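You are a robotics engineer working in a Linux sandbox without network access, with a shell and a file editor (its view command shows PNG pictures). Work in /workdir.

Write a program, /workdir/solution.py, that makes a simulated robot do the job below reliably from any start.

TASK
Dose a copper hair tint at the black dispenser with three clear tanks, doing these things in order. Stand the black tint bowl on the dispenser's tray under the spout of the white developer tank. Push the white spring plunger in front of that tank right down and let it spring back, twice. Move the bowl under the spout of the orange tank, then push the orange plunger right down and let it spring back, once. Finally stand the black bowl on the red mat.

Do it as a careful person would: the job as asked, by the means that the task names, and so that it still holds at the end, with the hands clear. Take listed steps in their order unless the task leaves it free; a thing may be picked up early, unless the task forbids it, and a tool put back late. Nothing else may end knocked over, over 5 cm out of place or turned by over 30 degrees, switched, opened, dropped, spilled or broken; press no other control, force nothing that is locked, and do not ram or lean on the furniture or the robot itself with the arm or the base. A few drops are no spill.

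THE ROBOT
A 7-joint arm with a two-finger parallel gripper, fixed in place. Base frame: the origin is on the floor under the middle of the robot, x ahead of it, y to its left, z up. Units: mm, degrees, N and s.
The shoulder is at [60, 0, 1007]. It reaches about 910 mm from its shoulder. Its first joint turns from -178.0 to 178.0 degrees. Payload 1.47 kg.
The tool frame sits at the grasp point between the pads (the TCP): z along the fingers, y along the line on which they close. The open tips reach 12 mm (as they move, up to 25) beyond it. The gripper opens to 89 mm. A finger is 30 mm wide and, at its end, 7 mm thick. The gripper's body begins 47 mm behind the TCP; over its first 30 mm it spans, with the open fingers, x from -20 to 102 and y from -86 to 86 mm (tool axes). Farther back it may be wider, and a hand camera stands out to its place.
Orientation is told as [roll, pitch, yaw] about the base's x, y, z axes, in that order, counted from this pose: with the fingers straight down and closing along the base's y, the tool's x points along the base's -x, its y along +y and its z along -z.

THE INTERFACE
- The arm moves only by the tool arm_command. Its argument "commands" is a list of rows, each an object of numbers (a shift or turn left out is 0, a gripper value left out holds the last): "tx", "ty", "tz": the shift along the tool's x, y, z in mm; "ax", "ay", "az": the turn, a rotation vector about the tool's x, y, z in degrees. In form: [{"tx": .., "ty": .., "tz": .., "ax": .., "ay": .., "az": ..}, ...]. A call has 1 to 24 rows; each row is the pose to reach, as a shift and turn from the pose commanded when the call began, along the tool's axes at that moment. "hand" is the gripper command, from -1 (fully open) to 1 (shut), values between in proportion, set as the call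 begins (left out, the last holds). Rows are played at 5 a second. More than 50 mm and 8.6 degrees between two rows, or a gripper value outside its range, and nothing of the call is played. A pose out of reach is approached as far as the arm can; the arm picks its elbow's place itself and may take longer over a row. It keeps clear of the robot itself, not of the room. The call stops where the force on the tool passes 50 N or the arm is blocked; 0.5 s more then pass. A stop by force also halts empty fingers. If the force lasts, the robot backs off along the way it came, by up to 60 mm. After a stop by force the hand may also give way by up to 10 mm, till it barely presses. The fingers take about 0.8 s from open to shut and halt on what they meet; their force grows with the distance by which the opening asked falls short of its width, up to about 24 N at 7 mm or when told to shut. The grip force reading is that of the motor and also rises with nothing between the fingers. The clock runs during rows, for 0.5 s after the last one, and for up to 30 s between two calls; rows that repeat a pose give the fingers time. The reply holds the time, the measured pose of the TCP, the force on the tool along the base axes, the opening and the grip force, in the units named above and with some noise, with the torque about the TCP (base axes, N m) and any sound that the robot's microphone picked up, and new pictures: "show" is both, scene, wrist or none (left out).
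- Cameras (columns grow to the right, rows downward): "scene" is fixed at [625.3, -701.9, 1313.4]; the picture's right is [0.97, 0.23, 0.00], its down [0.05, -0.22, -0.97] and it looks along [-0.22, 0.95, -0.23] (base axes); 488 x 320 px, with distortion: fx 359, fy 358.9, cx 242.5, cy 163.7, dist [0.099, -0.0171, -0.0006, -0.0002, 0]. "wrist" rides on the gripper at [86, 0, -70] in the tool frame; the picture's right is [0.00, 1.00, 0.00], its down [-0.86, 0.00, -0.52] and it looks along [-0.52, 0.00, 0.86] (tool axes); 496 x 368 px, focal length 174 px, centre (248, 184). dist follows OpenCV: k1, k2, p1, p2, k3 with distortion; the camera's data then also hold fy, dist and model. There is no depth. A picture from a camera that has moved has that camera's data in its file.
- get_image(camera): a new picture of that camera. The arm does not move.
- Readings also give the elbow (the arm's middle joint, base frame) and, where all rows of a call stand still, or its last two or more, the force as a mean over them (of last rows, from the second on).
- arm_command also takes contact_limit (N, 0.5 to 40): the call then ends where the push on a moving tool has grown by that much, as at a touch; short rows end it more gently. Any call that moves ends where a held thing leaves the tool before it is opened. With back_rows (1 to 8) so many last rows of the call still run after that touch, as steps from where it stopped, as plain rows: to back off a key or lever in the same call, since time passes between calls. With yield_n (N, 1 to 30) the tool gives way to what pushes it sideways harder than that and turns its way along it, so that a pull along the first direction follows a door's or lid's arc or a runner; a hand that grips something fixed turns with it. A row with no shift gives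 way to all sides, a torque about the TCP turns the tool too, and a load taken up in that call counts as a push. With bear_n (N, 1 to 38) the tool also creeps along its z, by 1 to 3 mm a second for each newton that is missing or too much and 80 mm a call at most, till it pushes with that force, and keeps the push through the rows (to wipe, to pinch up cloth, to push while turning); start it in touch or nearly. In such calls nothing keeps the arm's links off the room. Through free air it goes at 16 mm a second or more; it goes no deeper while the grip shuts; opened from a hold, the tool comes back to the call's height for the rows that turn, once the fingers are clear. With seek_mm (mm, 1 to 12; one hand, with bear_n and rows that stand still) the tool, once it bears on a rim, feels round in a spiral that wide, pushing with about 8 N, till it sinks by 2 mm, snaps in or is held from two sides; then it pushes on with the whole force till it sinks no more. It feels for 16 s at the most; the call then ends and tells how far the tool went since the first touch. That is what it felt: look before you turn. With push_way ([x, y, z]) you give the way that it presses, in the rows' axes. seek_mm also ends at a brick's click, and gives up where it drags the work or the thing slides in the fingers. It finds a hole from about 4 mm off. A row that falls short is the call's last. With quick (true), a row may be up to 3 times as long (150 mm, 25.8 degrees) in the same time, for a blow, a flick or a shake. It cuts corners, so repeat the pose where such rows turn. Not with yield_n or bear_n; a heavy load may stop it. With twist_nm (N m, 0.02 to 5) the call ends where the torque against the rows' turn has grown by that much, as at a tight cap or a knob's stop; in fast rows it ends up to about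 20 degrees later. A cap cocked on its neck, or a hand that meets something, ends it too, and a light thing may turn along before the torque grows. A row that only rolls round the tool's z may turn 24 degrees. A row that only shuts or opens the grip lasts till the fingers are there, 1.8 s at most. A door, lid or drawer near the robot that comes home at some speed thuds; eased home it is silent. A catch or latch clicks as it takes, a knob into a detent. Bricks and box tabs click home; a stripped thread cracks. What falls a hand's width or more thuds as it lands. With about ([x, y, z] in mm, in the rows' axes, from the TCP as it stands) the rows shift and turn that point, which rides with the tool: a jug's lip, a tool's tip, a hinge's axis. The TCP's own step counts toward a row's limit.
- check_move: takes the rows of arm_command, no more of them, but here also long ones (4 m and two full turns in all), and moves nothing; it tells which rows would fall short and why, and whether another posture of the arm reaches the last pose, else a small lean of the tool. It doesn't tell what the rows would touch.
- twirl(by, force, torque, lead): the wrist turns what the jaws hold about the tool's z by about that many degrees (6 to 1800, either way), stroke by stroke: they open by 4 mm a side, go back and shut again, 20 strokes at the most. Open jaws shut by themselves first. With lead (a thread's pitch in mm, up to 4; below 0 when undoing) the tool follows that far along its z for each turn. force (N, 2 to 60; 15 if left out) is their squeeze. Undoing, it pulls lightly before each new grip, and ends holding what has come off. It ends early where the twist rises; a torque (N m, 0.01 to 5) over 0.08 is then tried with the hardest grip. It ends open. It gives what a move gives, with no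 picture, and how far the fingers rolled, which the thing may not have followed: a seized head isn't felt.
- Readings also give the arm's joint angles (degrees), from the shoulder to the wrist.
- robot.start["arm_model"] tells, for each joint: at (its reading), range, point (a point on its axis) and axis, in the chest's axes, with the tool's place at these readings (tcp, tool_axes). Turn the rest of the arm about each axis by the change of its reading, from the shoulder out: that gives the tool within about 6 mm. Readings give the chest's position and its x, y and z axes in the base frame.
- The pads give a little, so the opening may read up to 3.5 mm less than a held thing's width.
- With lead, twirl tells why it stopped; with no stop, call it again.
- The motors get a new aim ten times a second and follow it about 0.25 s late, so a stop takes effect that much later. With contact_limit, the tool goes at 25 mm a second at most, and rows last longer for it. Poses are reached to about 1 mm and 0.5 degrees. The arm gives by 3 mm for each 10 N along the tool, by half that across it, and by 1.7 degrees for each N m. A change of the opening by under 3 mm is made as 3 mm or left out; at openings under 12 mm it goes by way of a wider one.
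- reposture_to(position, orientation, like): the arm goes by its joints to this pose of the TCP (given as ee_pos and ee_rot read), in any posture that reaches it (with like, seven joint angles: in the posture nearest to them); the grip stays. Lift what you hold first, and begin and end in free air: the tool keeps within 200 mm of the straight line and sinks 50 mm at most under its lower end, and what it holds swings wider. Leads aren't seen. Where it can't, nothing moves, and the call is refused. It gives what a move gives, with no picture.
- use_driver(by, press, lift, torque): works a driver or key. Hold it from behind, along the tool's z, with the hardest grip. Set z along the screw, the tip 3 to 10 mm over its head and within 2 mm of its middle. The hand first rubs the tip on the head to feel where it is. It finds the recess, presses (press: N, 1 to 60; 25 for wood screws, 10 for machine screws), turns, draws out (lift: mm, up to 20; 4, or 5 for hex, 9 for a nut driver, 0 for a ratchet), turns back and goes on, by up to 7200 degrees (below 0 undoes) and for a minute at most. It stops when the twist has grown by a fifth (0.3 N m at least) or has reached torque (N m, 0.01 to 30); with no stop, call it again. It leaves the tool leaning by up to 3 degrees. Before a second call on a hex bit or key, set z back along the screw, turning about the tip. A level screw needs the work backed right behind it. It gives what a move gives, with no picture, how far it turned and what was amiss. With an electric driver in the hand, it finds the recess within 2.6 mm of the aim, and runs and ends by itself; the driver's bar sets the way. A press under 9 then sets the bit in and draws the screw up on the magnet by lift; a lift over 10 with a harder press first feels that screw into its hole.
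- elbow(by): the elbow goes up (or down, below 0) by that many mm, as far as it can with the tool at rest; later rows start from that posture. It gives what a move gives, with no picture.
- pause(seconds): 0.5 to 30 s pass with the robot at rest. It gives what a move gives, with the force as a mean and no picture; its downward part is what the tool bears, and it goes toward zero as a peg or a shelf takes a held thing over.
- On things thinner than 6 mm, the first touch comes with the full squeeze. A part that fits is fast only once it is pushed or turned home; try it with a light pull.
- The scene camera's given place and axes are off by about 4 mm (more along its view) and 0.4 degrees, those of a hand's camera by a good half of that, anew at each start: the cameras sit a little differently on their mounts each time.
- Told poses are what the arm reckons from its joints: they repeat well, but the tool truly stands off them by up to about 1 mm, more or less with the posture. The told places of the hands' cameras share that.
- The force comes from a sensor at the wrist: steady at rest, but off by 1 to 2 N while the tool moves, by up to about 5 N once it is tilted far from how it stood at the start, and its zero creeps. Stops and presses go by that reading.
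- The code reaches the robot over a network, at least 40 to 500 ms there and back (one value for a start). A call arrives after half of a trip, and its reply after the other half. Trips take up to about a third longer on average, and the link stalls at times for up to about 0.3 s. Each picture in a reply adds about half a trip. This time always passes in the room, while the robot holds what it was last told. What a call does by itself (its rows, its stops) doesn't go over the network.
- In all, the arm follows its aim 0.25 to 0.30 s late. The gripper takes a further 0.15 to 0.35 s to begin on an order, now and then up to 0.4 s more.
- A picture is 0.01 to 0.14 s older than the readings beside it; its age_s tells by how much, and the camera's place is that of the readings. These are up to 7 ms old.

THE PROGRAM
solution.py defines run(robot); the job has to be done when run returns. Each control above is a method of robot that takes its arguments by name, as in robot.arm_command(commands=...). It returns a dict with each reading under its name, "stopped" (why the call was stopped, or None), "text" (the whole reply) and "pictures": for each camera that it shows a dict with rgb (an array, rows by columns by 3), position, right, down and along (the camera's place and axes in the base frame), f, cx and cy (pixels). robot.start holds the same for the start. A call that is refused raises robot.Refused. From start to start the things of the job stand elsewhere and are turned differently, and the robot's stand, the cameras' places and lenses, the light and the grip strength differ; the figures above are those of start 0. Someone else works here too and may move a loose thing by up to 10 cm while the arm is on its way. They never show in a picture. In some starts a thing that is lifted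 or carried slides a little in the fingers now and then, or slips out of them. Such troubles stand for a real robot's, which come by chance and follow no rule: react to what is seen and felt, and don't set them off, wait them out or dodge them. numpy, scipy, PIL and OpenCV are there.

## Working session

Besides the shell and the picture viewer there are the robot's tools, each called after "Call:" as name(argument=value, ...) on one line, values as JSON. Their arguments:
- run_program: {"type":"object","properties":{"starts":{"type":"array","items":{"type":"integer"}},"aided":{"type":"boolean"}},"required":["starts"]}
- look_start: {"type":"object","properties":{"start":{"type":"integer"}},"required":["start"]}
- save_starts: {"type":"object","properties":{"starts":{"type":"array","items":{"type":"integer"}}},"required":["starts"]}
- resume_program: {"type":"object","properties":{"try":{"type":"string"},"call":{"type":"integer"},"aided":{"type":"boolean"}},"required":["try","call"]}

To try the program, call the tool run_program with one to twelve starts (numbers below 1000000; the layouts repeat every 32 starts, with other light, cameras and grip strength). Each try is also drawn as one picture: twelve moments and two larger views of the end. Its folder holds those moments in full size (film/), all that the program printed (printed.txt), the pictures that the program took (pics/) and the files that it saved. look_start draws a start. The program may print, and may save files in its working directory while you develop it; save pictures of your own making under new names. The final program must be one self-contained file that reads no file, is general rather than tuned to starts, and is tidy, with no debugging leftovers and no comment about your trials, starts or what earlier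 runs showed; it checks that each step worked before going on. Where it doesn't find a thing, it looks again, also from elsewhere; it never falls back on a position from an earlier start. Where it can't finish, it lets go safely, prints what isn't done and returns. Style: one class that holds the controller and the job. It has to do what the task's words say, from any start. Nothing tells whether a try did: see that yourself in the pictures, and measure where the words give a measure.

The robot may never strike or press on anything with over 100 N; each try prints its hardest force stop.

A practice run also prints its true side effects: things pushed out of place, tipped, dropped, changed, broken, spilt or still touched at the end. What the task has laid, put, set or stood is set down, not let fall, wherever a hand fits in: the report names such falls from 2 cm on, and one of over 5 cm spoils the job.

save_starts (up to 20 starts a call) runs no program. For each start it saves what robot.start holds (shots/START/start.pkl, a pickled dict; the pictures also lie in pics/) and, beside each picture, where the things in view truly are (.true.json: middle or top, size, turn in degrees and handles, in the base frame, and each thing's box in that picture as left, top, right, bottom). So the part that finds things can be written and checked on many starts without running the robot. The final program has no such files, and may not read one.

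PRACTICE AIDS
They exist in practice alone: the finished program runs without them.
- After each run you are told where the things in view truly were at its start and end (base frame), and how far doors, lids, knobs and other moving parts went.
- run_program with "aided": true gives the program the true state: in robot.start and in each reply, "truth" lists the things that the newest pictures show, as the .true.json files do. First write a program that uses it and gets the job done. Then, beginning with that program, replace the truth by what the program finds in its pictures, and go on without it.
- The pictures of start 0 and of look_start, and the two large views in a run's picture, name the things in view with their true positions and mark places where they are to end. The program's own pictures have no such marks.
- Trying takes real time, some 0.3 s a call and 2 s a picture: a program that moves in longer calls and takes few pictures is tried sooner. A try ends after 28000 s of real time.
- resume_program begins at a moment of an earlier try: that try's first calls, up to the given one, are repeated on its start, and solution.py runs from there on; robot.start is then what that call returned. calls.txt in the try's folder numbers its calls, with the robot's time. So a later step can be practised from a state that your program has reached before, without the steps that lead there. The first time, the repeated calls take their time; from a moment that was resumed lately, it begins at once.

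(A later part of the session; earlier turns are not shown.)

Call:
run_program(starts=[65,67,68,69,70,71,72,73,74,75,76,77])

```text
start 65: the program ran to its end; ended at 192 s after 91 calls; force stops 0; side effects: none; picture: runs/007_start65/film.png
truly, at the start (base frame, mm): tint bowl middle [372.0, -364.0, 905.0], turned 116.0 degrees; tray under the cream developer spout top [645.0, -375.0, 892.0], turned -90.0 degrees; cream developer pump middle [645.0, -375.0, 1113.0], slid to -0.0 (shut 0.0, open 22.0); tray under the copper tint spout top [645.0, -520.0, 892.0], turned -90.0 degrees; copper tint pump middle [645.0, -520.0, 1113.0], slid to -0.0 (shut 0.0, open 22.0); heat mat middle [409.0, -595.0, 883.0], turned -90.0 degrees
truly, at the end (base frame, mm): tint bowl middle [412.0, -581.0, 912.0], turned 75.0 degrees; tray under the cream developer spout top [645.0, -375.0, 892.0], turned -90.0 degrees; cream developer pump middle [645.0, -375.0, 1113.0], slid to -0.0 (shut 0.0, open 22.0); tray under the copper tint spout top [645.0, -520.0, 892.0], turned -90.0 degrees; copper tint pump middle [645.0, -520.0, 1113.0], slid to -0.0 (shut 0.0, open 22.0); heat mat middle [409.0, -595.0, 883.0], turned -90.0 degrees; brown tint pump middle [645.0, -665.0, 1113.0], slid to -0.0 (shut 0.0, open 22.0); tint dispenser middle [680.0, -520.0, 1072.0], turned -90.0 degrees
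truly, parts that move: cream developer pump slides from 0 (shut) to 22 (open) mm: -0 at the start, -0 to 22 on the way, -0 at the end; copper tint pump slides from 0 (shut) to 22 (open) mm: -0 at the start, -0 to 22 on the way, -0 at the end; brown tint pump slides from 0 (shut) to 22 (open) mm: -0 at the start, -0 to -0 on the way, -0 at the end; tinting chest first drawer slides from 0 (shut) to 376 (open) mm: 0 at the start, 0 to 0 on the way, 0 at the end; tinting chest second drawer slides from 0 (shut) to 376 (open) mm: 0 at the start, 0 to 0 on the way, 0 at the end; tint mixer paddle turns from 0 (shut) to 360 (open) degrees: -0 at the start, -0 to -0 on the way, -0 at the end; tint mixer start button slides from 0 (shut) to 2 (open) mm: -0 at the start, -0 to -0 on the way, -0 at the end; tint mixer head slides from 0 (shut) to 105 (open) mm: -0 at the start, -0 to -0 on the way, -0 at the end
The tint is dosed and the bowl stands on the mat.
clock 191.6 calls 91 cpu 18

start 67: the program ran to its end; ended at 203 s after 86 calls; force stops 0; side effects: none; picture: runs/007_start67/film.png
truly, at the start (base frame, mm): tint bowl middle [452.0, -353.0, 905.0], turned -9.0 degrees; tray under the cream developer spout top [475.0, -595.0, 892.0], turned 180.0 degrees; cream developer pump middle [475.0, -595.0, 1113.0], slid to -0.0 (shut 0.0, open 22.0); tray under the copper tint spout top [330.0, -595.0, 892.0], turned 180.0 degrees; copper tint pump middle [330.0, -595.0, 1113.0], slid to -0.0 (shut 0.0, open 22.0); heat mat middle [255.0, -359.0, 883.0], turned 180.0 degrees
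truly, at the end (base frame, mm): tint bowl middle [258.0, -371.0, 912.0], turned -76.0 degrees; tray under the cream developer spout top [475.0, -595.0, 892.0], turned 180.0 degrees; cream developer pump middle [475.0, -595.0, 1113.0], slid to -0.0 (shut 0.0, open 22.0); tray under the copper tint spout top [330.0, -595.0, 892.0], turned 180.0 degrees; copper tint pump middle [330.0, -595.0, 1113.0], slid to -0.0 (shut 0.0, open 22.0); heat mat middle [255.0, -359.0, 883.0], turned 180.0 degrees; brown tint pump middle [185.0, -595.0, 1113.0], slid to -0.0 (shut 0.0, open 22.0); tint dispenser middle [330.0, -630.0, 1072.0], turned 180.0 degrees
truly, parts that move: cream developer pump slides from 0 (shut) to 22 (open) mm: -0 at the start, -0 to 22 on the way, -0 at the end; copper tint pump slides from 0 (shut) to 22 (open) mm: -0 at the start, -0 to 22 on the way, -0 at the end; brown tint pump slides from 0 (shut) to 22 (open) mm: -0 at the start, -0 to -0 on the way, -0 at the end; tinting chest first drawer slides from 0 (shut) to 376 (open) mm: 0 at the start, 0 to 0 on the way, 0 at the end; tint mixer head slides from 0 (shut) to 105 (open) mm: -0 at the start, -0 to -0 on the way, -0 at the end; tint mixer paddle turns from 0 (shut) to 360 (open) degrees: -0 at the start, -0 to -0 on the way, -0 at the end; tinting chest second drawer slides from 0 (shut) to 376 (open) mm: 0 at the start, 0 to 0 on the way, 0 at the end; tint mixer start button slides from 0 (shut) to 2 (open) mm: -0 at the start, -0 to -0 on the way, -0 at the end
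The tint is dosed and the bowl stands on the mat.
clock 202.4 calls 86 cpu 19

start 68: the program ran to its end; ended at 198 s after 94 calls; force stops 0; side effects: none; picture: runs/007_start68/film.png
truly, at the start (base frame, mm): tint bowl middle [181.0, -356.0, 905.0], turned -82.0 degrees; tray under the cream developer spout top [225.0, -645.0, 892.0], turned 180.0 degrees; cream developer pump middle [225.0, -645.0, 1113.0], slid to -0.0 (shut 0.0, open 22.0); tray under the copper tint spout top [80.0, -645.0, 892.0], turned 180.0 degrees; copper tint pump middle [80.0, -645.0, 1113.0], slid to -0.0 (shut 0.0, open 22.0); heat mat middle [5.0, -409.0, 883.0], turned 180.0 degrees
truly, at the end (base frame, mm): tint bowl middle [-5.0, -415.0, 912.0], turned -151.0 degrees; tray under the cream developer spout top [225.0, -645.0, 892.0], turned 180.0 degrees; cream developer pump middle [225.0, -645.0, 1113.0], slid to -0.0 (shut 0.0, open 22.0); tray under the copper tint spout top [80.0, -645.0, 892.0], turned 180.0 degrees; copper tint pump middle [80.0, -645.0, 1113.0], slid to -0.0 (shut 0.0, open 22.0); heat mat middle [5.0, -409.0, 883.0], turned -180.0 degrees; brown tint pump middle [-65.0, -645.0, 1113.0], slid to -0.0 (shut 0.0, open 22.0); tint dispenser middle [80.0, -680.0, 1072.0], turned 180.0 degrees
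truly, parts that move: cream developer pump slides from 0 (shut) to 22 (open) mm: -0 at the start, -0 to 22 on the way, -0 at the end; copper tint pump slides from 0 (shut) to 22 (open) mm: -0 at the start, -0 to 22 on the way, -0 at the end; brown tint pump slides from 0 (shut) to 22 (open) mm: -0 at the start, -0 to -0 on the way, -0 at the end; tinting chest first drawer slides from 0 (shut) to 376 (open) mm: 0 at the start, 0 to 0 on the way, 0 at the end; tint mixer paddle turns from 0 (shut) to 360 (open) degrees: -0 at the start, -0 to -0 on the way, -0 at the end; tint mixer head slides from 0 (shut) to 105 (open) mm: -0 at the start, -0 to -0 on the way, -0 at the end; tinting chest second drawer slides from 0 (shut) to 376 (open) mm: 0 at the start, 0 to 0 on the way, 0 at the end; tint mixer start button slides from 0 (shut) to 2 (open) mm: -0 at the start, -0 to -0 on the way, -0 at the end
The tint is dosed and the bowl stands on the mat.
clock 197.6 calls 94 cpu 23

start 69: the program ran to its end; ended at 181 s after 87 calls; force stops 0; side effects: none; picture: runs/007_start69/film.png
truly, at the start (base frame, mm): tint bowl middle [257.0, -324.0, 905.0], turned -86.0 degrees; tray under the cream developer spout top [495.0, -325.0, 892.0], turned -90.0 degrees; cream developer pump middle [495.0, -325.0, 1113.0], slid to -0.0 (shut 0.0, open 22.0); tray under the copper tint spout top [495.0, -470.0, 892.0], turned -90.0 degrees; copper tint pump middle [495.0, -470.0, 1113.0], slid to -0.0 (shut 0.0, open 22.0); heat mat middle [259.0, -545.0, 883.0], turned -90.0 degrees
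truly, at the end (base frame, mm): tint bowl middle [271.0, -571.0, 912.0], turned -98.0 degrees; tray under the cream developer spout top [495.0, -325.0, 892.0], turned -90.0 degrees; cream developer pump middle [495.0, -325.0, 1113.0], slid to -0.0 (shut 0.0, open 22.0); tray under the copper tint spout top [495.0, -470.0, 892.0], turned -90.0 degrees; copper tint pump middle [495.0, -470.0, 1113.0], slid to -0.0 (shut 0.0, open 22.0); heat mat middle [259.0, -545.0, 883.0], turned -90.0 degrees; brown tint pump middle [495.0, -615.0, 1113.0], slid to -0.0 (shut 0.0, open 22.0); tint dispenser middle [530.0, -470.0, 1072.0], turned -90.0 degrees
truly, parts that move: cream developer pump slides from 0 (shut) to 22 (open) mm: -0 at the start, -0 to 22 on the way, -0 at the end; copper tint pump slides from 0 (shut) to 22 (open) mm: -0 at the start, -0 to 22 on the way, -0 at the end; brown tint pump slides from 0 (shut) to 22 (open) mm: -0 at the start, -0 to -0 on the way, -0 at the end; tinting chest first drawer slides from 0 (shut) to 376 (open) mm: 0 at the start, 0 to 0 on the way, 0 at the end; tint mixer paddle turns from 0 (shut) to 360 (open) degrees: -0 at the start, -0 to -0 on the way, -0 at the end; tint mixer head slides from 0 (shut) to 105 (open) mm: -0 at the start, -0 to -0 on the way, -0 at the end; tinting chest second drawer slides from 0 (shut) to 376 (open) mm: 0 at the start, 0 to 0 on the way, 0 at the end; tint mixer start button slides from 0 (shut) to 2 (open) mm: -0 at the start, -0 to -0 on the way, -0 at the end
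The tint is dosed and the bowl stands on the mat.
clock 180.9 calls 87 cpu 18

start 70: the program ran to its end; ended at 206 s after 98 calls; force stops 0; side effects: none; picture: runs/007_start70/film.png
truly, at the start (base frame, mm): tint bowl middle [347.0, -455.0, 905.0], turned 93.0 degrees; tray under the cream developer spout top [325.0, -745.0, 892.0], turned 180.0 degrees; cream developer pump middle [325.0, -745.0, 1113.0], slid to -0.0 (shut 0.0, open 22.0); tray under the copper tint spout top [180.0, -745.0, 892.0], turned 180.0 degrees; copper tint pump middle [180.0, -745.0, 1113.0], slid to -0.0 (shut 0.0, open 22.0); heat mat middle [105.0, -509.0, 883.0], turned 180.0 degrees; tint brush middle [-80.0, -429.0, 884.0], turned -177.0 degrees
truly, at the end (base frame, mm): tint bowl middle [103.0, -492.0, 912.0], turned 113.0 degrees; tray under the cream developer spout top [325.0, -745.0, 892.0], turned 180.0 degrees; cream developer pump middle [325.0, -745.0, 1113.0], slid to -0.0 (shut 0.0, open 22.0); tray under the copper tint spout top [180.0, -745.0, 892.0], turned 180.0 degrees; copper tint pump middle [180.0, -745.0, 1113.0], slid to -0.0 (shut 0.0, open 22.0); heat mat middle [105.0, -509.0, 883.0], turned 180.0 degrees; brown tint pump middle [35.0, -745.0, 1113.0], slid to -0.0 (shut 0.0, open 22.0); tint dispenser middle [180.0, -780.0, 1072.0], turned 180.0 degrees
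truly, parts that move: cream developer pump slides from 0 (shut) to 22 (open) mm: -0 at the start, -0 to 22 on the way, -0 at the end; copper tint pump slides from 0 (shut) to 22 (open) mm: -0 at the start, -0 to 22 on the way, -0 at the end; brown tint pump slides from 0 (shut) to 22 (open) mm: -0 at the start, -0 to -0 on the way, -0 at the end; tint mixer head slides from 0 (shut) to 105 (open) mm: -0 at the start, -0 to -0 on the way, -0 at the end; tint mixer paddle turns from 0 (shut) to 360 (open) degrees: -0 at the start, -0 to -0 on the way, -0 at the end; tint mixer start button slides from 0 (shut) to 2 (open) mm: -0 at the start, -0 to -0 on the way, -0 at the end; tinting chest first drawer slides from 0 (shut) to 376 (open) mm: 0 at the start, 0 to 0 on the way, 0 at the end
The tint is dosed and the bowl stands on the mat.
clock 205.5 calls 98 cpu 17

start 71: the program ran to its end; ended at 203 s after 88 calls; force stops 0; side effects: none; picture: runs/007_start71/film.png
truly, at the start (base frame, mm): tint bowl middle [360.0, -255.0, 905.0], turned -85.0 degrees; tray under the cream developer spout top [595.0, -275.0, 892.0], turned -90.0 degrees; cream developer pump middle [595.0, -275.0, 1113.0], slid to -0.0 (shut 0.0, open 22.0); tray under the copper tint spout top [595.0, -420.0, 892.0], turned -90.0 degrees; copper tint pump middle [595.0, -420.0, 1113.0], slid to -0.0 (shut 0.0, open 22.0); heat mat middle [359.0, -495.0, 883.0], turned -90.0 degrees
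truly, at the end (base frame, mm): tint bowl middle [350.0, -504.0, 912.0], turned -123.0 degrees; tray under the cream developer spout top [595.0, -275.0, 892.0], turned -90.0 degrees; cream developer pump middle [595.0, -275.0, 1113.0], slid to -0.0 (shut 0.0, open 22.0); tray under the copper tint spout top [595.0, -420.0, 892.0], turned -90.0 degrees; copper tint pump middle [595.0, -420.0, 1113.0], slid to -0.0 (shut 0.0, open 22.0); heat mat middle [359.0, -495.0, 883.0], turned -90.0 degrees; brown tint pump middle [595.0, -565.0, 1113.0], slid to -0.0 (shut 0.0, open 22.0); tint dispenser middle [630.0, -420.0, 1072.0], turned -90.0 degrees
truly, parts that move: cream developer pump slides from 0 (shut) to 22 (open) mm: -0 at the start, -0 to 22 on the way, -0 at the end; copper tint pump slides from 0 (shut) to 22 (open) mm: -0 at the start, -0 to 22 on the way, -0 at the end; brown tint pump slides from 0 (shut) to 22 (open) mm: -0 at the start, -0 to -0 on the way, -0 at the end; tinting chest first drawer slides from 0 (shut) to 376 (open) mm: 0 at the start, 0 to 0 on the way, 0 at the end; tint mixer paddle turns from 0 (shut) to 360 (open) degrees: -0 at the start, -0 to -0 on the way, -0 at the end; tint mixer head slides from 0 (shut) to 105 (open) mm: -0 at the start, -0 to -0 on the way, -0 at the end; tint mixer start button slides from 0 (shut) to 2 (open) mm: -0 at the start, -0 to -0 on the way, -0 at the end
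The tint is dosed and the bowl stands on the mat.
clock 202.4 calls 88 cpu 18

start 72: the program ran to its end; ended at 194 s after 92 calls; force stops 0; side effects: none; picture: runs/007_start72/film.png
truly, at the start (base frame, mm): tint bowl middle [258.0, 325.0, 905.0], turned -79.0 degrees; tray under the cream developer spout top [275.0, 595.0, 892.0], turned 0.0 degrees; cream developer pump middle [275.0, 595.0, 1113.0], slid to -0.0 (shut 0.0, open 22.0); tray under the copper tint spout top [420.0, 595.0, 892.0], turned 0.0 degrees; copper tint pump middle [420.0, 595.0, 1113.0], slid to -0.0 (shut 0.0, open 22.0); heat mat middle [495.0, 359.0, 883.0], turned 0.0 degrees
truly, at the end (base frame, mm): tint bowl middle [497.0, 341.0, 912.0], turned -77.0 degrees; tray under the cream developer spout top [275.0, 595.0, 892.0], turned 0.0 degrees; cream developer pump middle [275.0, 595.0, 1113.0], slid to -0.0 (shut 0.0, open 22.0); tray under the copper tint spout top [420.0, 595.0, 892.0], turned 0.0 degrees; copper tint pump middle [420.0, 595.0, 1113.0], slid to -0.0 (shut 0.0, open 22.0); heat mat middle [495.0, 359.0, 883.0], turned 0.0 degrees; brown tint pump middle [565.0, 595.0, 1113.0], slid to -0.0 (shut 0.0, open 22.0); tint dispenser middle [420.0, 630.0, 1072.0], turned 0.0 degrees
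truly, parts that move: cream developer pump slides from 0 (shut) to 22 (open) mm: -0 at the start, -0 to 22 on the way, -0 at the end; copper tint pump slides from 0 (shut) to 22 (open) mm: -0 at the start, -0 to 22 on the way, -0 at the end; brown tint pump slides from 0 (shut) to 22 (open) mm: -0 at the start, -0 to -0 on the way, -0 at the end; tinting chest first drawer slides from 0 (shut) to 376 (open) mm: 0 at the start, 0 to 0 on the way, 0 at the end; tint mixer paddle turns from 0 (shut) to 360 (open) degrees: -0 at the start, -0 to -0 on the way, -0 at the end; tint mixer head slides from 0 (shut) to 105 (open) mm: -0 at the start, -0 to -0 on the way, -0 at the end; tinting chest second drawer slides from 0 (shut) to 376 (open) mm: 0 at the start, 0 to 0 on the way, 0 at the end; tint mixer start button slides from 0 (shut) to 2 (open) mm: -0 at the start, -0 to -0 on the way, -0 at the end
The tint is dosed and the bowl stands on the mat.
clock 194.3 calls 92 cpu 14

start 73: the program ran to its end; ended at 211 s after 96 calls; force stops 0; side effects: none; picture: runs/007_start73/film.png
truly, at the start (base frame, mm): tint bowl middle [299.0, 210.0, 905.0], turned 114.0 degrees; tray under the cream developer spout top [509.0, 403.0, 892.0], turned -45.0 degrees; cream developer pump middle [509.0, 403.0, 1113.0], slid to -0.0 (shut 0.0, open 22.0); tray under the copper tint spout top [612.0, 301.0, 892.0], turned -45.0 degrees; copper tint pump middle [612.0, 301.0, 1113.0], slid to -0.0 (shut 0.0, open 22.0); heat mat middle [498.0, 81.0, 883.0], turned -45.0 degrees
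truly, at the end (base frame, mm): tint bowl middle [495.0, 91.0, 912.0], turned 89.0 degrees; tray under the cream developer spout top [509.0, 403.0, 892.0], turned -45.0 degrees; cream developer pump middle [509.0, 403.0, 1113.0], slid to -0.0 (shut 0.0, open 22.0); tray under the copper tint spout top [612.0, 301.0, 892.0], turned -45.0 degrees; copper tint pump middle [612.0, 301.0, 1113.0], slid to -0.0 (shut 0.0, open 22.0); heat mat middle [498.0, 81.0, 883.0], turned -45.0 degrees; brown tint pump middle [714.0, 198.0, 1113.0], slid to -0.0 (shut 0.0, open 22.0); tint dispenser middle [636.0, 326.0, 1072.0], turned -45.0 degrees
truly, parts that move: cream developer pump slides from 0 (shut) to 22 (open) mm: -0 at the start, -0 to 22 on the way, -0 at the end; copper tint pump slides from 0 (shut) to 22 (open) mm: -0 at the start, -0 to 22 on the way, -0 at the end; brown tint pump slides from 0 (shut) to 22 (open) mm: -0 at the start, -0 to -0 on the way, -0 at the end; tinting chest first drawer slides from 0 (shut) to 376 (open) mm: 0 at the start, 0 to 0 on the way, 0 at the end; tint mixer paddle turns from 0 (shut) to 360 (open) degrees: -0 at the start, -0 to -0 on the way, -0 at the end; tint mixer head slides from 0 (shut) to 105 (open) mm: -0 at the start, -0 to -0 on the way, -0 at the end; tinting chest second drawer slides from 0 (shut) to 376 (open) mm: 0 at the start, 0 to 0 on the way, 0 at the end
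The tint is dosed and the bowl stands on the mat.
clock 210.4 calls 96 cpu 22

start 74: the program ran to its end; ended at 208 s after 90 calls; force stops 0; side effects: none; picture: runs/007_start74/film.png
truly, at the start (base frame, mm): tint bowl middle [567.0, 3.0, 905.0], turned -22.0 degrees; tray under the cream developer spout top [845.0, 25.0, 892.0], turned -90.0 degrees; cream developer pump middle [845.0, 25.0, 1113.0], slid to -0.0 (shut 0.0, open 22.0); tray under the copper tint spout top [845.0, -120.0, 892.0], turned -90.0 degrees; copper tint pump middle [845.0, -120.0, 1113.0], slid to -0.0 (shut 0.0, open 22.0); heat mat middle [609.0, -195.0, 883.0], turned -90.0 degrees
truly, at the end (base frame, mm): tint bowl middle [600.0, -211.0, 912.0], turned -112.0 degrees; tray under the cream developer spout top [845.0, 25.0, 892.0], turned -90.0 degrees; cream developer pump middle [845.0, 25.0, 1113.0], slid to -0.0 (shut 0.0, open 22.0); tray under the copper tint spout top [845.0, -120.0, 892.0], turned -90.0 degrees; copper tint pump middle [845.0, -120.0, 1113.0], slid to -0.0 (shut 0.0, open 22.0); heat mat middle [609.0, -195.0, 883.0], turned -90.0 degrees; brown tint pump middle [845.0, -265.0, 1113.0], slid to -0.0 (shut 0.0, open 22.0); tint dispenser middle [880.0, -120.0, 1072.0], turned -90.0 degrees
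truly, parts that move: cream developer pump slides from 0 (shut) to 22 (open) mm: -0 at the start, -0 to 22 on the way, -0 at the end; copper tint pump slides from 0 (shut) to 22 (open) mm: -0 at the start, -0 to 22 on the way, -0 at the end; brown tint pump slides from 0 (shut) to 22 (open) mm: -0 at the start, -0 to -0 on the way, -0 at the end; tinting chest first drawer slides from 0 (shut) to 376 (open) mm: 0 at the start, 0 to 0 on the way, 0 at the end; tint mixer paddle turns from 0 (shut) to 360 (open) degrees: -0 at the start, -0 to -0 on the way, -0 at the end; tint mixer head slides from 0 (shut) to 105 (open) mm: -0 at the start, -0 to -0 on the way, -0 at the end; tinting chest second drawer slides from 0 (shut) to 376 (open) mm: 0 at the start, 0 to 0 on the way, 0 at the end; tint mixer start button slides from 0 (shut) to 2 (open) mm: -0 at the start, -0 to -0 on the way, -0 at the end
The tint is dosed and the bowl stands on the mat.
clock 207.9 calls 90 cpu 21

start 75: the program ran to its end; ended at 199 s after 92 calls; force stops 0; side effects: none; picture: runs/007_start75/film.png
truly, at the start (base frame, mm): tint bowl middle [422.0, 74.0, 905.0], turned -45.0 degrees; tray under the cream developer spout top [650.0, 262.0, 892.0], turned -45.0 degrees; cream developer pump middle [650.0, 262.0, 1113.0], slid to -0.0 (shut 0.0, open 22.0); tray under the copper tint spout top [753.0, 159.0, 892.0], turned -45.0 degrees; copper tint pump middle [753.0, 159.0, 1113.0], slid to -0.0 (shut 0.0, open 22.0); heat mat middle [639.0, -61.0, 883.0], turned -45.0 degrees
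truly, at the end (base frame, mm): tint bowl middle [639.0, -75.0, 912.0], turned -86.0 degrees; tray under the cream developer spout top [650.0, 262.0, 892.0], turned -45.0 degrees; cream developer pump middle [650.0, 262.0, 1113.0], slid to -0.0 (shut 0.0, open 22.0); tray under the copper tint spout top [753.0, 159.0, 892.0], turned -45.0 degrees; copper tint pump middle [753.0, 159.0, 1113.0], slid to -0.0 (shut 0.0, open 22.0); heat mat middle [639.0, -61.0, 883.0], turned -45.0 degrees; brown tint pump middle [856.0, 57.0, 1113.0], slid to -0.0 (shut 0.0, open 22.0); tint dispenser middle [778.0, 184.0, 1072.0], turned -45.0 degrees
truly, parts that move: cream developer pump slides from 0 (shut) to 22 (open) mm: -0 at the start, -0 to 22 on the way, -0 at the end; copper tint pump slides from 0 (shut) to 22 (open) mm: -0 at the start, -0 to 22 on the way, -0 at the end; brown tint pump slides from 0 (shut) to 22 (open) mm: -0 at the start, -0 to -0 on the way, -0 at the end; tinting chest first drawer slides from 0 (shut) to 376 (open) mm: 0 at the start, 0 to 0 on the way, 0 at the end; tint mixer paddle turns from 0 (shut) to 360 (open) degrees: -0 at the start, -0 to -0 on the way, -0 at the end; tint mixer head slides from 0 (shut) to 105 (open) mm: -0 at the start, -0 to -0 on the way, -0 at the end; tinting chest second drawer slides from 0 (shut) to 376 (open) mm: 0 at the start, 0 to 0 on the way, 0 at the end; tint mixer start button slides from 0 (shut) to 2 (open) mm: -0 at the start, -0 to -0 on the way, -0 at the end
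The tint is dosed and the bowl stands on the mat.
clock 198.5 calls 92 cpu 19

start 76: the program ran to its end; ended at 195 s after 90 calls; force stops 0; side effects: none; picture: runs/007_start76/film.png
truly, at the start (base frame, mm): tint bowl middle [667.0, -86.0, 905.0], turned 16.0 degrees; tray under the cream developer spout top [827.0, -226.0, 892.0], turned -135.0 degrees; cream developer pump middle [827.0, -226.0, 1113.0], slid to -0.0 (shut 0.0, open 22.0); tray under the copper tint spout top [725.0, -329.0, 892.0], turned -135.0 degrees; copper tint pump middle [725.0, -329.0, 1113.0], slid to -0.0 (shut 0.0, open 22.0); heat mat middle [505.0, -215.0, 883.0], turned -135.0 degrees; tint brush middle [318.0, -289.0, 884.0], turned -132.0 degrees; test strand tile middle [382.0, -353.0, 883.0], turned -135.0 degrees
truly, at the end (base frame, mm): tint bowl middle [521.0, -216.0, 912.0], turned -4.0 degrees; tray under the cream developer spout top [827.0, -226.0, 892.0], turned -135.0 degrees; cream developer pump middle [827.0, -226.0, 1113.0], slid to -0.0 (shut 0.0, open 22.0); tray under the copper tint spout top [725.0, -329.0, 892.0], turned -135.0 degrees; copper tint pump middle [725.0, -329.0, 1113.0], slid to -0.0 (shut 0.0, open 22.0); heat mat middle [505.0, -215.0, 883.0], turned -135.0 degrees; brown tint pump middle [622.0, -431.0, 1113.0], slid to -0.0 (shut 0.0, open 22.0); tint dispenser middle [750.0, -353.0, 1072.0], turned -135.0 degrees; test strand tile middle [382.0, -353.0, 883.0], turned -135.0 degrees; tint brush middle [318.0, -289.0, 884.0], turned -132.0 degrees
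truly, parts that move: cream developer pump slides from 0 (shut) to 22 (open) mm: -0 at the start, -0 to 22 on the way, -0 at the end; copper tint pump slides from 0 (shut) to 22 (open) mm: -0 at the start, -0 to 22 on the way, -0 at the end; brown tint pump slides from 0 (shut) to 22 (open) mm: -0 at the start, -0 to -0 on the way, -0 at the end; tinting chest first drawer slides from 0 (shut) to 376 (open) mm: 0 at the start, 0 to 0 on the way, 0 at the end; tint mixer paddle turns from 0 (shut) to 360 (open) degrees: -0 at the start, -0 to -0 on the way, -0 at the end; tint mixer head slides from 0 (shut) to 105 (open) mm: -0 at the start, -0 to -0 on the way, -0 at the end; tinting chest second drawer slides from 0 (shut) to 376 (open) mm: 0 at the start, 0 to 0 on the way, 0 at the end; tint mixer start button slides from 0 (shut) to 2 (open) mm: -0 at the start, -0 to -0 on the way, -0 at the end
The tint is dosed and the bowl stands on the mat.
clock 194.7 calls 90 cpu 20

start 77: the program ran to its end; ended at 189 s after 91 calls; force stops 0; side effects: none; picture: runs/007_start77/film.png
truly, at the start (base frame, mm): tint bowl middle [314.0, 383.0, 905.0], turned -113.0 degrees; tray under the cream developer spout top [275.0, 645.0, 892.0], turned 0.0 degrees; cream developer pump middle [275.0, 645.0, 1113.0], slid to -0.0 (shut 0.0, open 22.0); tray under the copper tint spout top [420.0, 645.0, 892.0], turned 0.0 degrees; copper tint pump middle [420.0, 645.0, 1113.0], slid to -0.0 (shut 0.0, open 22.0); heat mat middle [495.0, 409.0, 883.0], turned 0.0 degrees
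truly, at the end (base frame, mm): tint bowl middle [478.0, 407.0, 912.0], turned 178.0 degrees; tray under the cream developer spout top [275.0, 645.0, 892.0], turned 0.0 degrees; cream developer pump middle [275.0, 645.0, 1113.0], slid to -0.0 (shut 0.0, open 22.0); tray under the copper tint spout top [420.0, 645.0, 892.0], turned 0.0 degrees; copper tint pump middle [420.0, 645.0, 1113.0], slid to -0.0 (shut 0.0, open 22.0); heat mat middle [495.0, 409.0, 883.0], turned 0.0 degrees; brown tint pump middle [565.0, 645.0, 1113.0], slid to -0.0 (shut 0.0, open 22.0); tint dispenser middle [420.0, 680.0, 1072.0], turned 0.0 degrees
truly, parts that move: cream developer pump slides from 0 (shut) to 22 (open) mm: -0 at the start, -0 to 22 on the way, -0 at the end; copper tint pump slides from 0 (shut) to 22 (open) mm: -0 at the start, -0 to 22 on the way, -0 at the end; brown tint pump slides from 0 (shut) to 22 (open) mm: -0 at the start, -0 to -0 on the way, -0 at the end; tint mixer start button slides from 0 (shut) to 2 (open) mm: -0 at the start, -0 to -0 on the way, -0 at the end; tint mixer paddle turns from 0 (shut) to 360 (open) degrees: -0 at the start, -0 to -0 on the way, -0 at the end; tint mixer head slides from 0 (shut) to 105 (open) mm: -0 at the start, -0 to -0 on the way, -0 at the end; tinting chest first drawer slides from 0 (shut) to 376 (open) mm: 0 at the start, 0 to 0 on the way, 0 at the end; tinting chest second drawer slides from 0 (shut) to 376 (open) mm: 0 at the start, 0 to 0 on the way, 0 at the end
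The tint is dosed and the bowl stands on the mat.
clock 189.4 calls 91 cpu 18
```

```bash
cd /workdir; cp final.py final_v1.py; python lg.py 007
```

```text
65 C moved(rec8 6mm 0deg) P s s C P s C | min 0.53 clock 191.6 calls 91 cpu 18
67 C P s s C P s C | min 0.48 clock 202.4 calls 86 cpu 19
68 C P s s C P s C moved(rec16 1mm 16deg) | min 0.59 clock 197.6 calls 94 cpu 23
69 C P s s C moved(rec9 6mm 2deg) moved(rec11 6mm 4deg) P s C moved(rec16 17mm 14deg) moved(rec18 7mm 0deg) | min 0.49 clock 180.9 calls 87 cpu 18
70 C P s s C P s C | min 0.56 clock 205.5 calls 98 cpu 17
71 C P s s C P s C | min 0.53 clock 202.4 calls 88 cpu 18
72 C P s s C P s C moved(rec18 5mm 4deg) | min 0.57 clock 194.3 calls 92 cpu 14
73 C P s s C P s C | min 0.55 clock 210.4 calls 96 cpu 22
74 C P s s C P s C | min 0.50 clock 207.9 calls 90 cpu 21
75 C P s s C P s C | min 0.58 clock 198.5 calls 92 cpu 19
76 moved(rec5 1mm 60deg) C P s s C P s nobowl(rec13 0.24 0.47) C moved(rec15 7mm 0deg) | min 0.55 clock 194.7 calls 90 cpu 20
77 C P s s C P s C | min 0.49 clock 189.4 calls 91 cpu 18
```

```bash
cd /workdir; cat > ends.py <<'EOF'
import sys,glob,cv2,numpy as np
ims=[]
for d in sorted(glob.glob('runs/%s_start*'%sys.argv[1]),key=lambda d:int(d.split('start')[1])):
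    f=sorted(glob.glob(d+'/pics/*wrist.png'))[-1]
    im=cv2.imread(f)[20:300,90:440].copy();cv2.putText(im,d.split('start')[1],(3,18),0,.6,(0,255,255),2);ims.append(im)
ims+=[ims[0]*0]*(-len(ims)%4)
cv2.imwrite('v/ends.png',np.vstack([np.hstack(ims[i:i+4]) for i in range(0,len(ims),4)]))
EOF
python ends.py 007
```

```text
(no output)
```

View /workdir/v/ends.png

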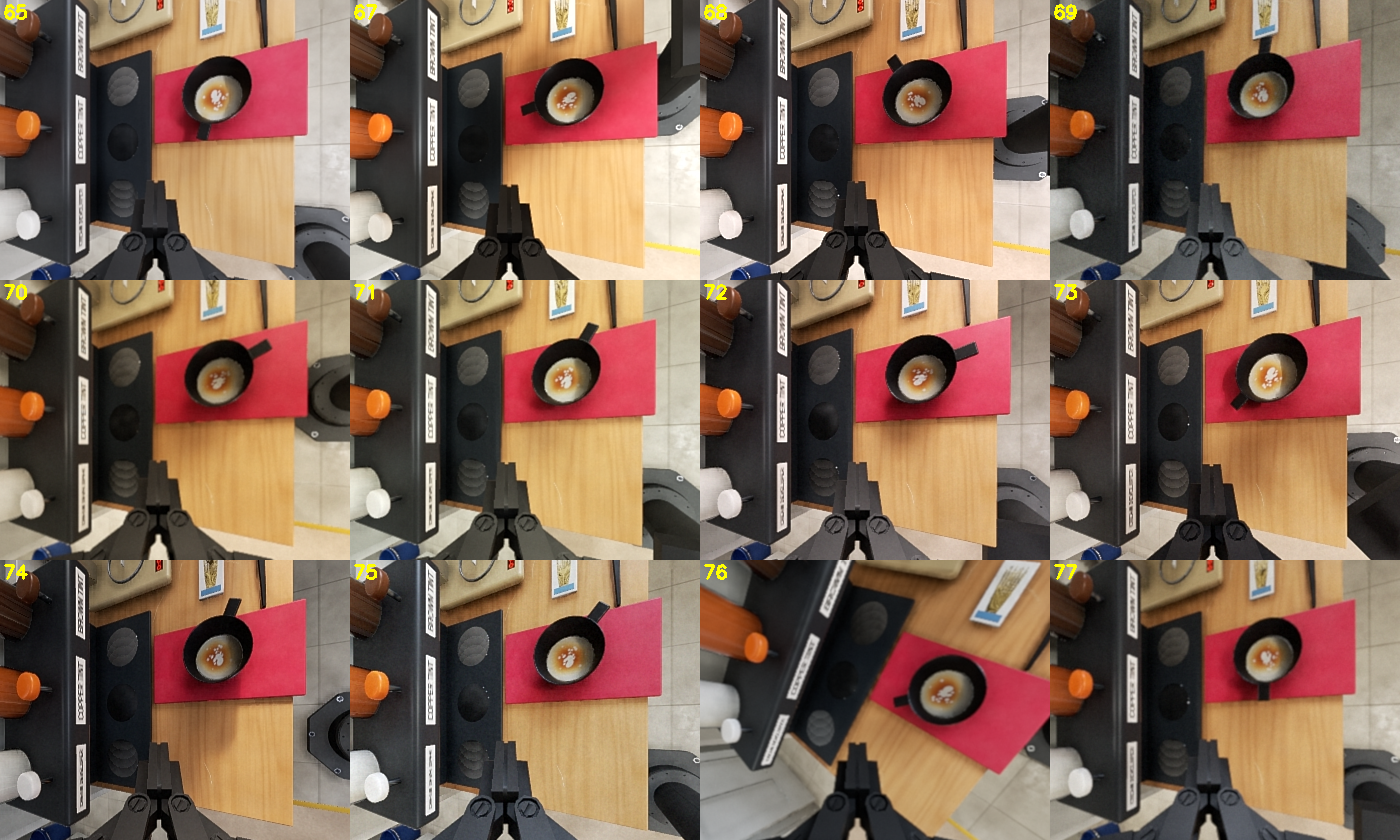

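```bash
cd /workdir; grep -n -A22 "== carry to \[ *220" runs/007_start69/log.txt | cut -c1-170 | tail -17; grep "^bowl" runs/007_start76/log.txt | cut -c1-150
```

```text
bowl rec4 True ['0.81@[  28. -218.]', '0.40@[266. -54.]'] [  25.4 -217.1  880. ] -180 was None None
bowl rec5 True ['0.92@[  28. -222.]', '0.31@[ -8. -70.]'] [  25.2 -218.3  880. ] -120 was [  25.4 -217.1  880. ] -180
bowl rec6 True ['0.83@[  30. -222.]', '0.28@[ 28. -52.]'] [  25.9 -216.7  880. ] -118 was [  25.2 -218.3  880. ] -120
bowl rec7 True ['0.79@[  28. -222.]', '0.31@[10. 12.]'] [  27.7 -218.2  880. ] -118 was [  25.9 -216.7  880. ] -118
bowl rec8 True ['0.14@[   6. -112.]', '0.73@[-2. -2.]'] [ -2.3  -1.4 892. ] -138 was [ -0.   -3.4 892. ] -137.516308702754
bowl rec9 True ['0.16@[  12. -102.]', '0.72@[-2. -6.]'] [ -2.1  -3.7 892. ] -138 was [ -2.3  -1.4 892. ] -138
bowl rec10 True ['0.13@[  10. -116.]', '0.66@[-2. -6.]'] [ -1.8  -4.  892. ] -138 was [ -2.1  -3.7 892. ] -138
bowl rec11 True ['0.16@[ 152. -104.]', '0.58@[144.  -6.]'] [143.9  -6.2 892. ] -138 was [145.6  -4.4 892. ] -137.97306383359958
bowl rec13 False ['0.24@[ 14. -82.]', '0.47@[ 24. -54.]'] [143.9  -6.2 892. ] -138 was [143.9  -6.2 892. ] -138
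bowl rec14 True ['0.18@[ 396. -104.]', '0.55@[144.  -2.]'] [143.7 -10.8 892. ] -138 was [143.9  -6.2 892. ] -138
bowl rec15 True ['0.17@[378. -82.]', '0.59@[144.  -6.]'] [144.2  -4.2 892. ] -138 was [143.7 -10.8 892. ] -138
bowl rec16 True ['0.79@[ 220. -232.]', '0.38@[ 48. -94.]'] [ 220.2 -232.   887. ] -138 was [ 220.3 -235.   887. ] -137.97881098559486
bowl rec18 True ['0.95@[ 222. -236.]', '0.44@[ 10. -44.]'] [ 221.2 -233.5  887. ] -138 was [ 220.2 -232.   887. ] -138
```

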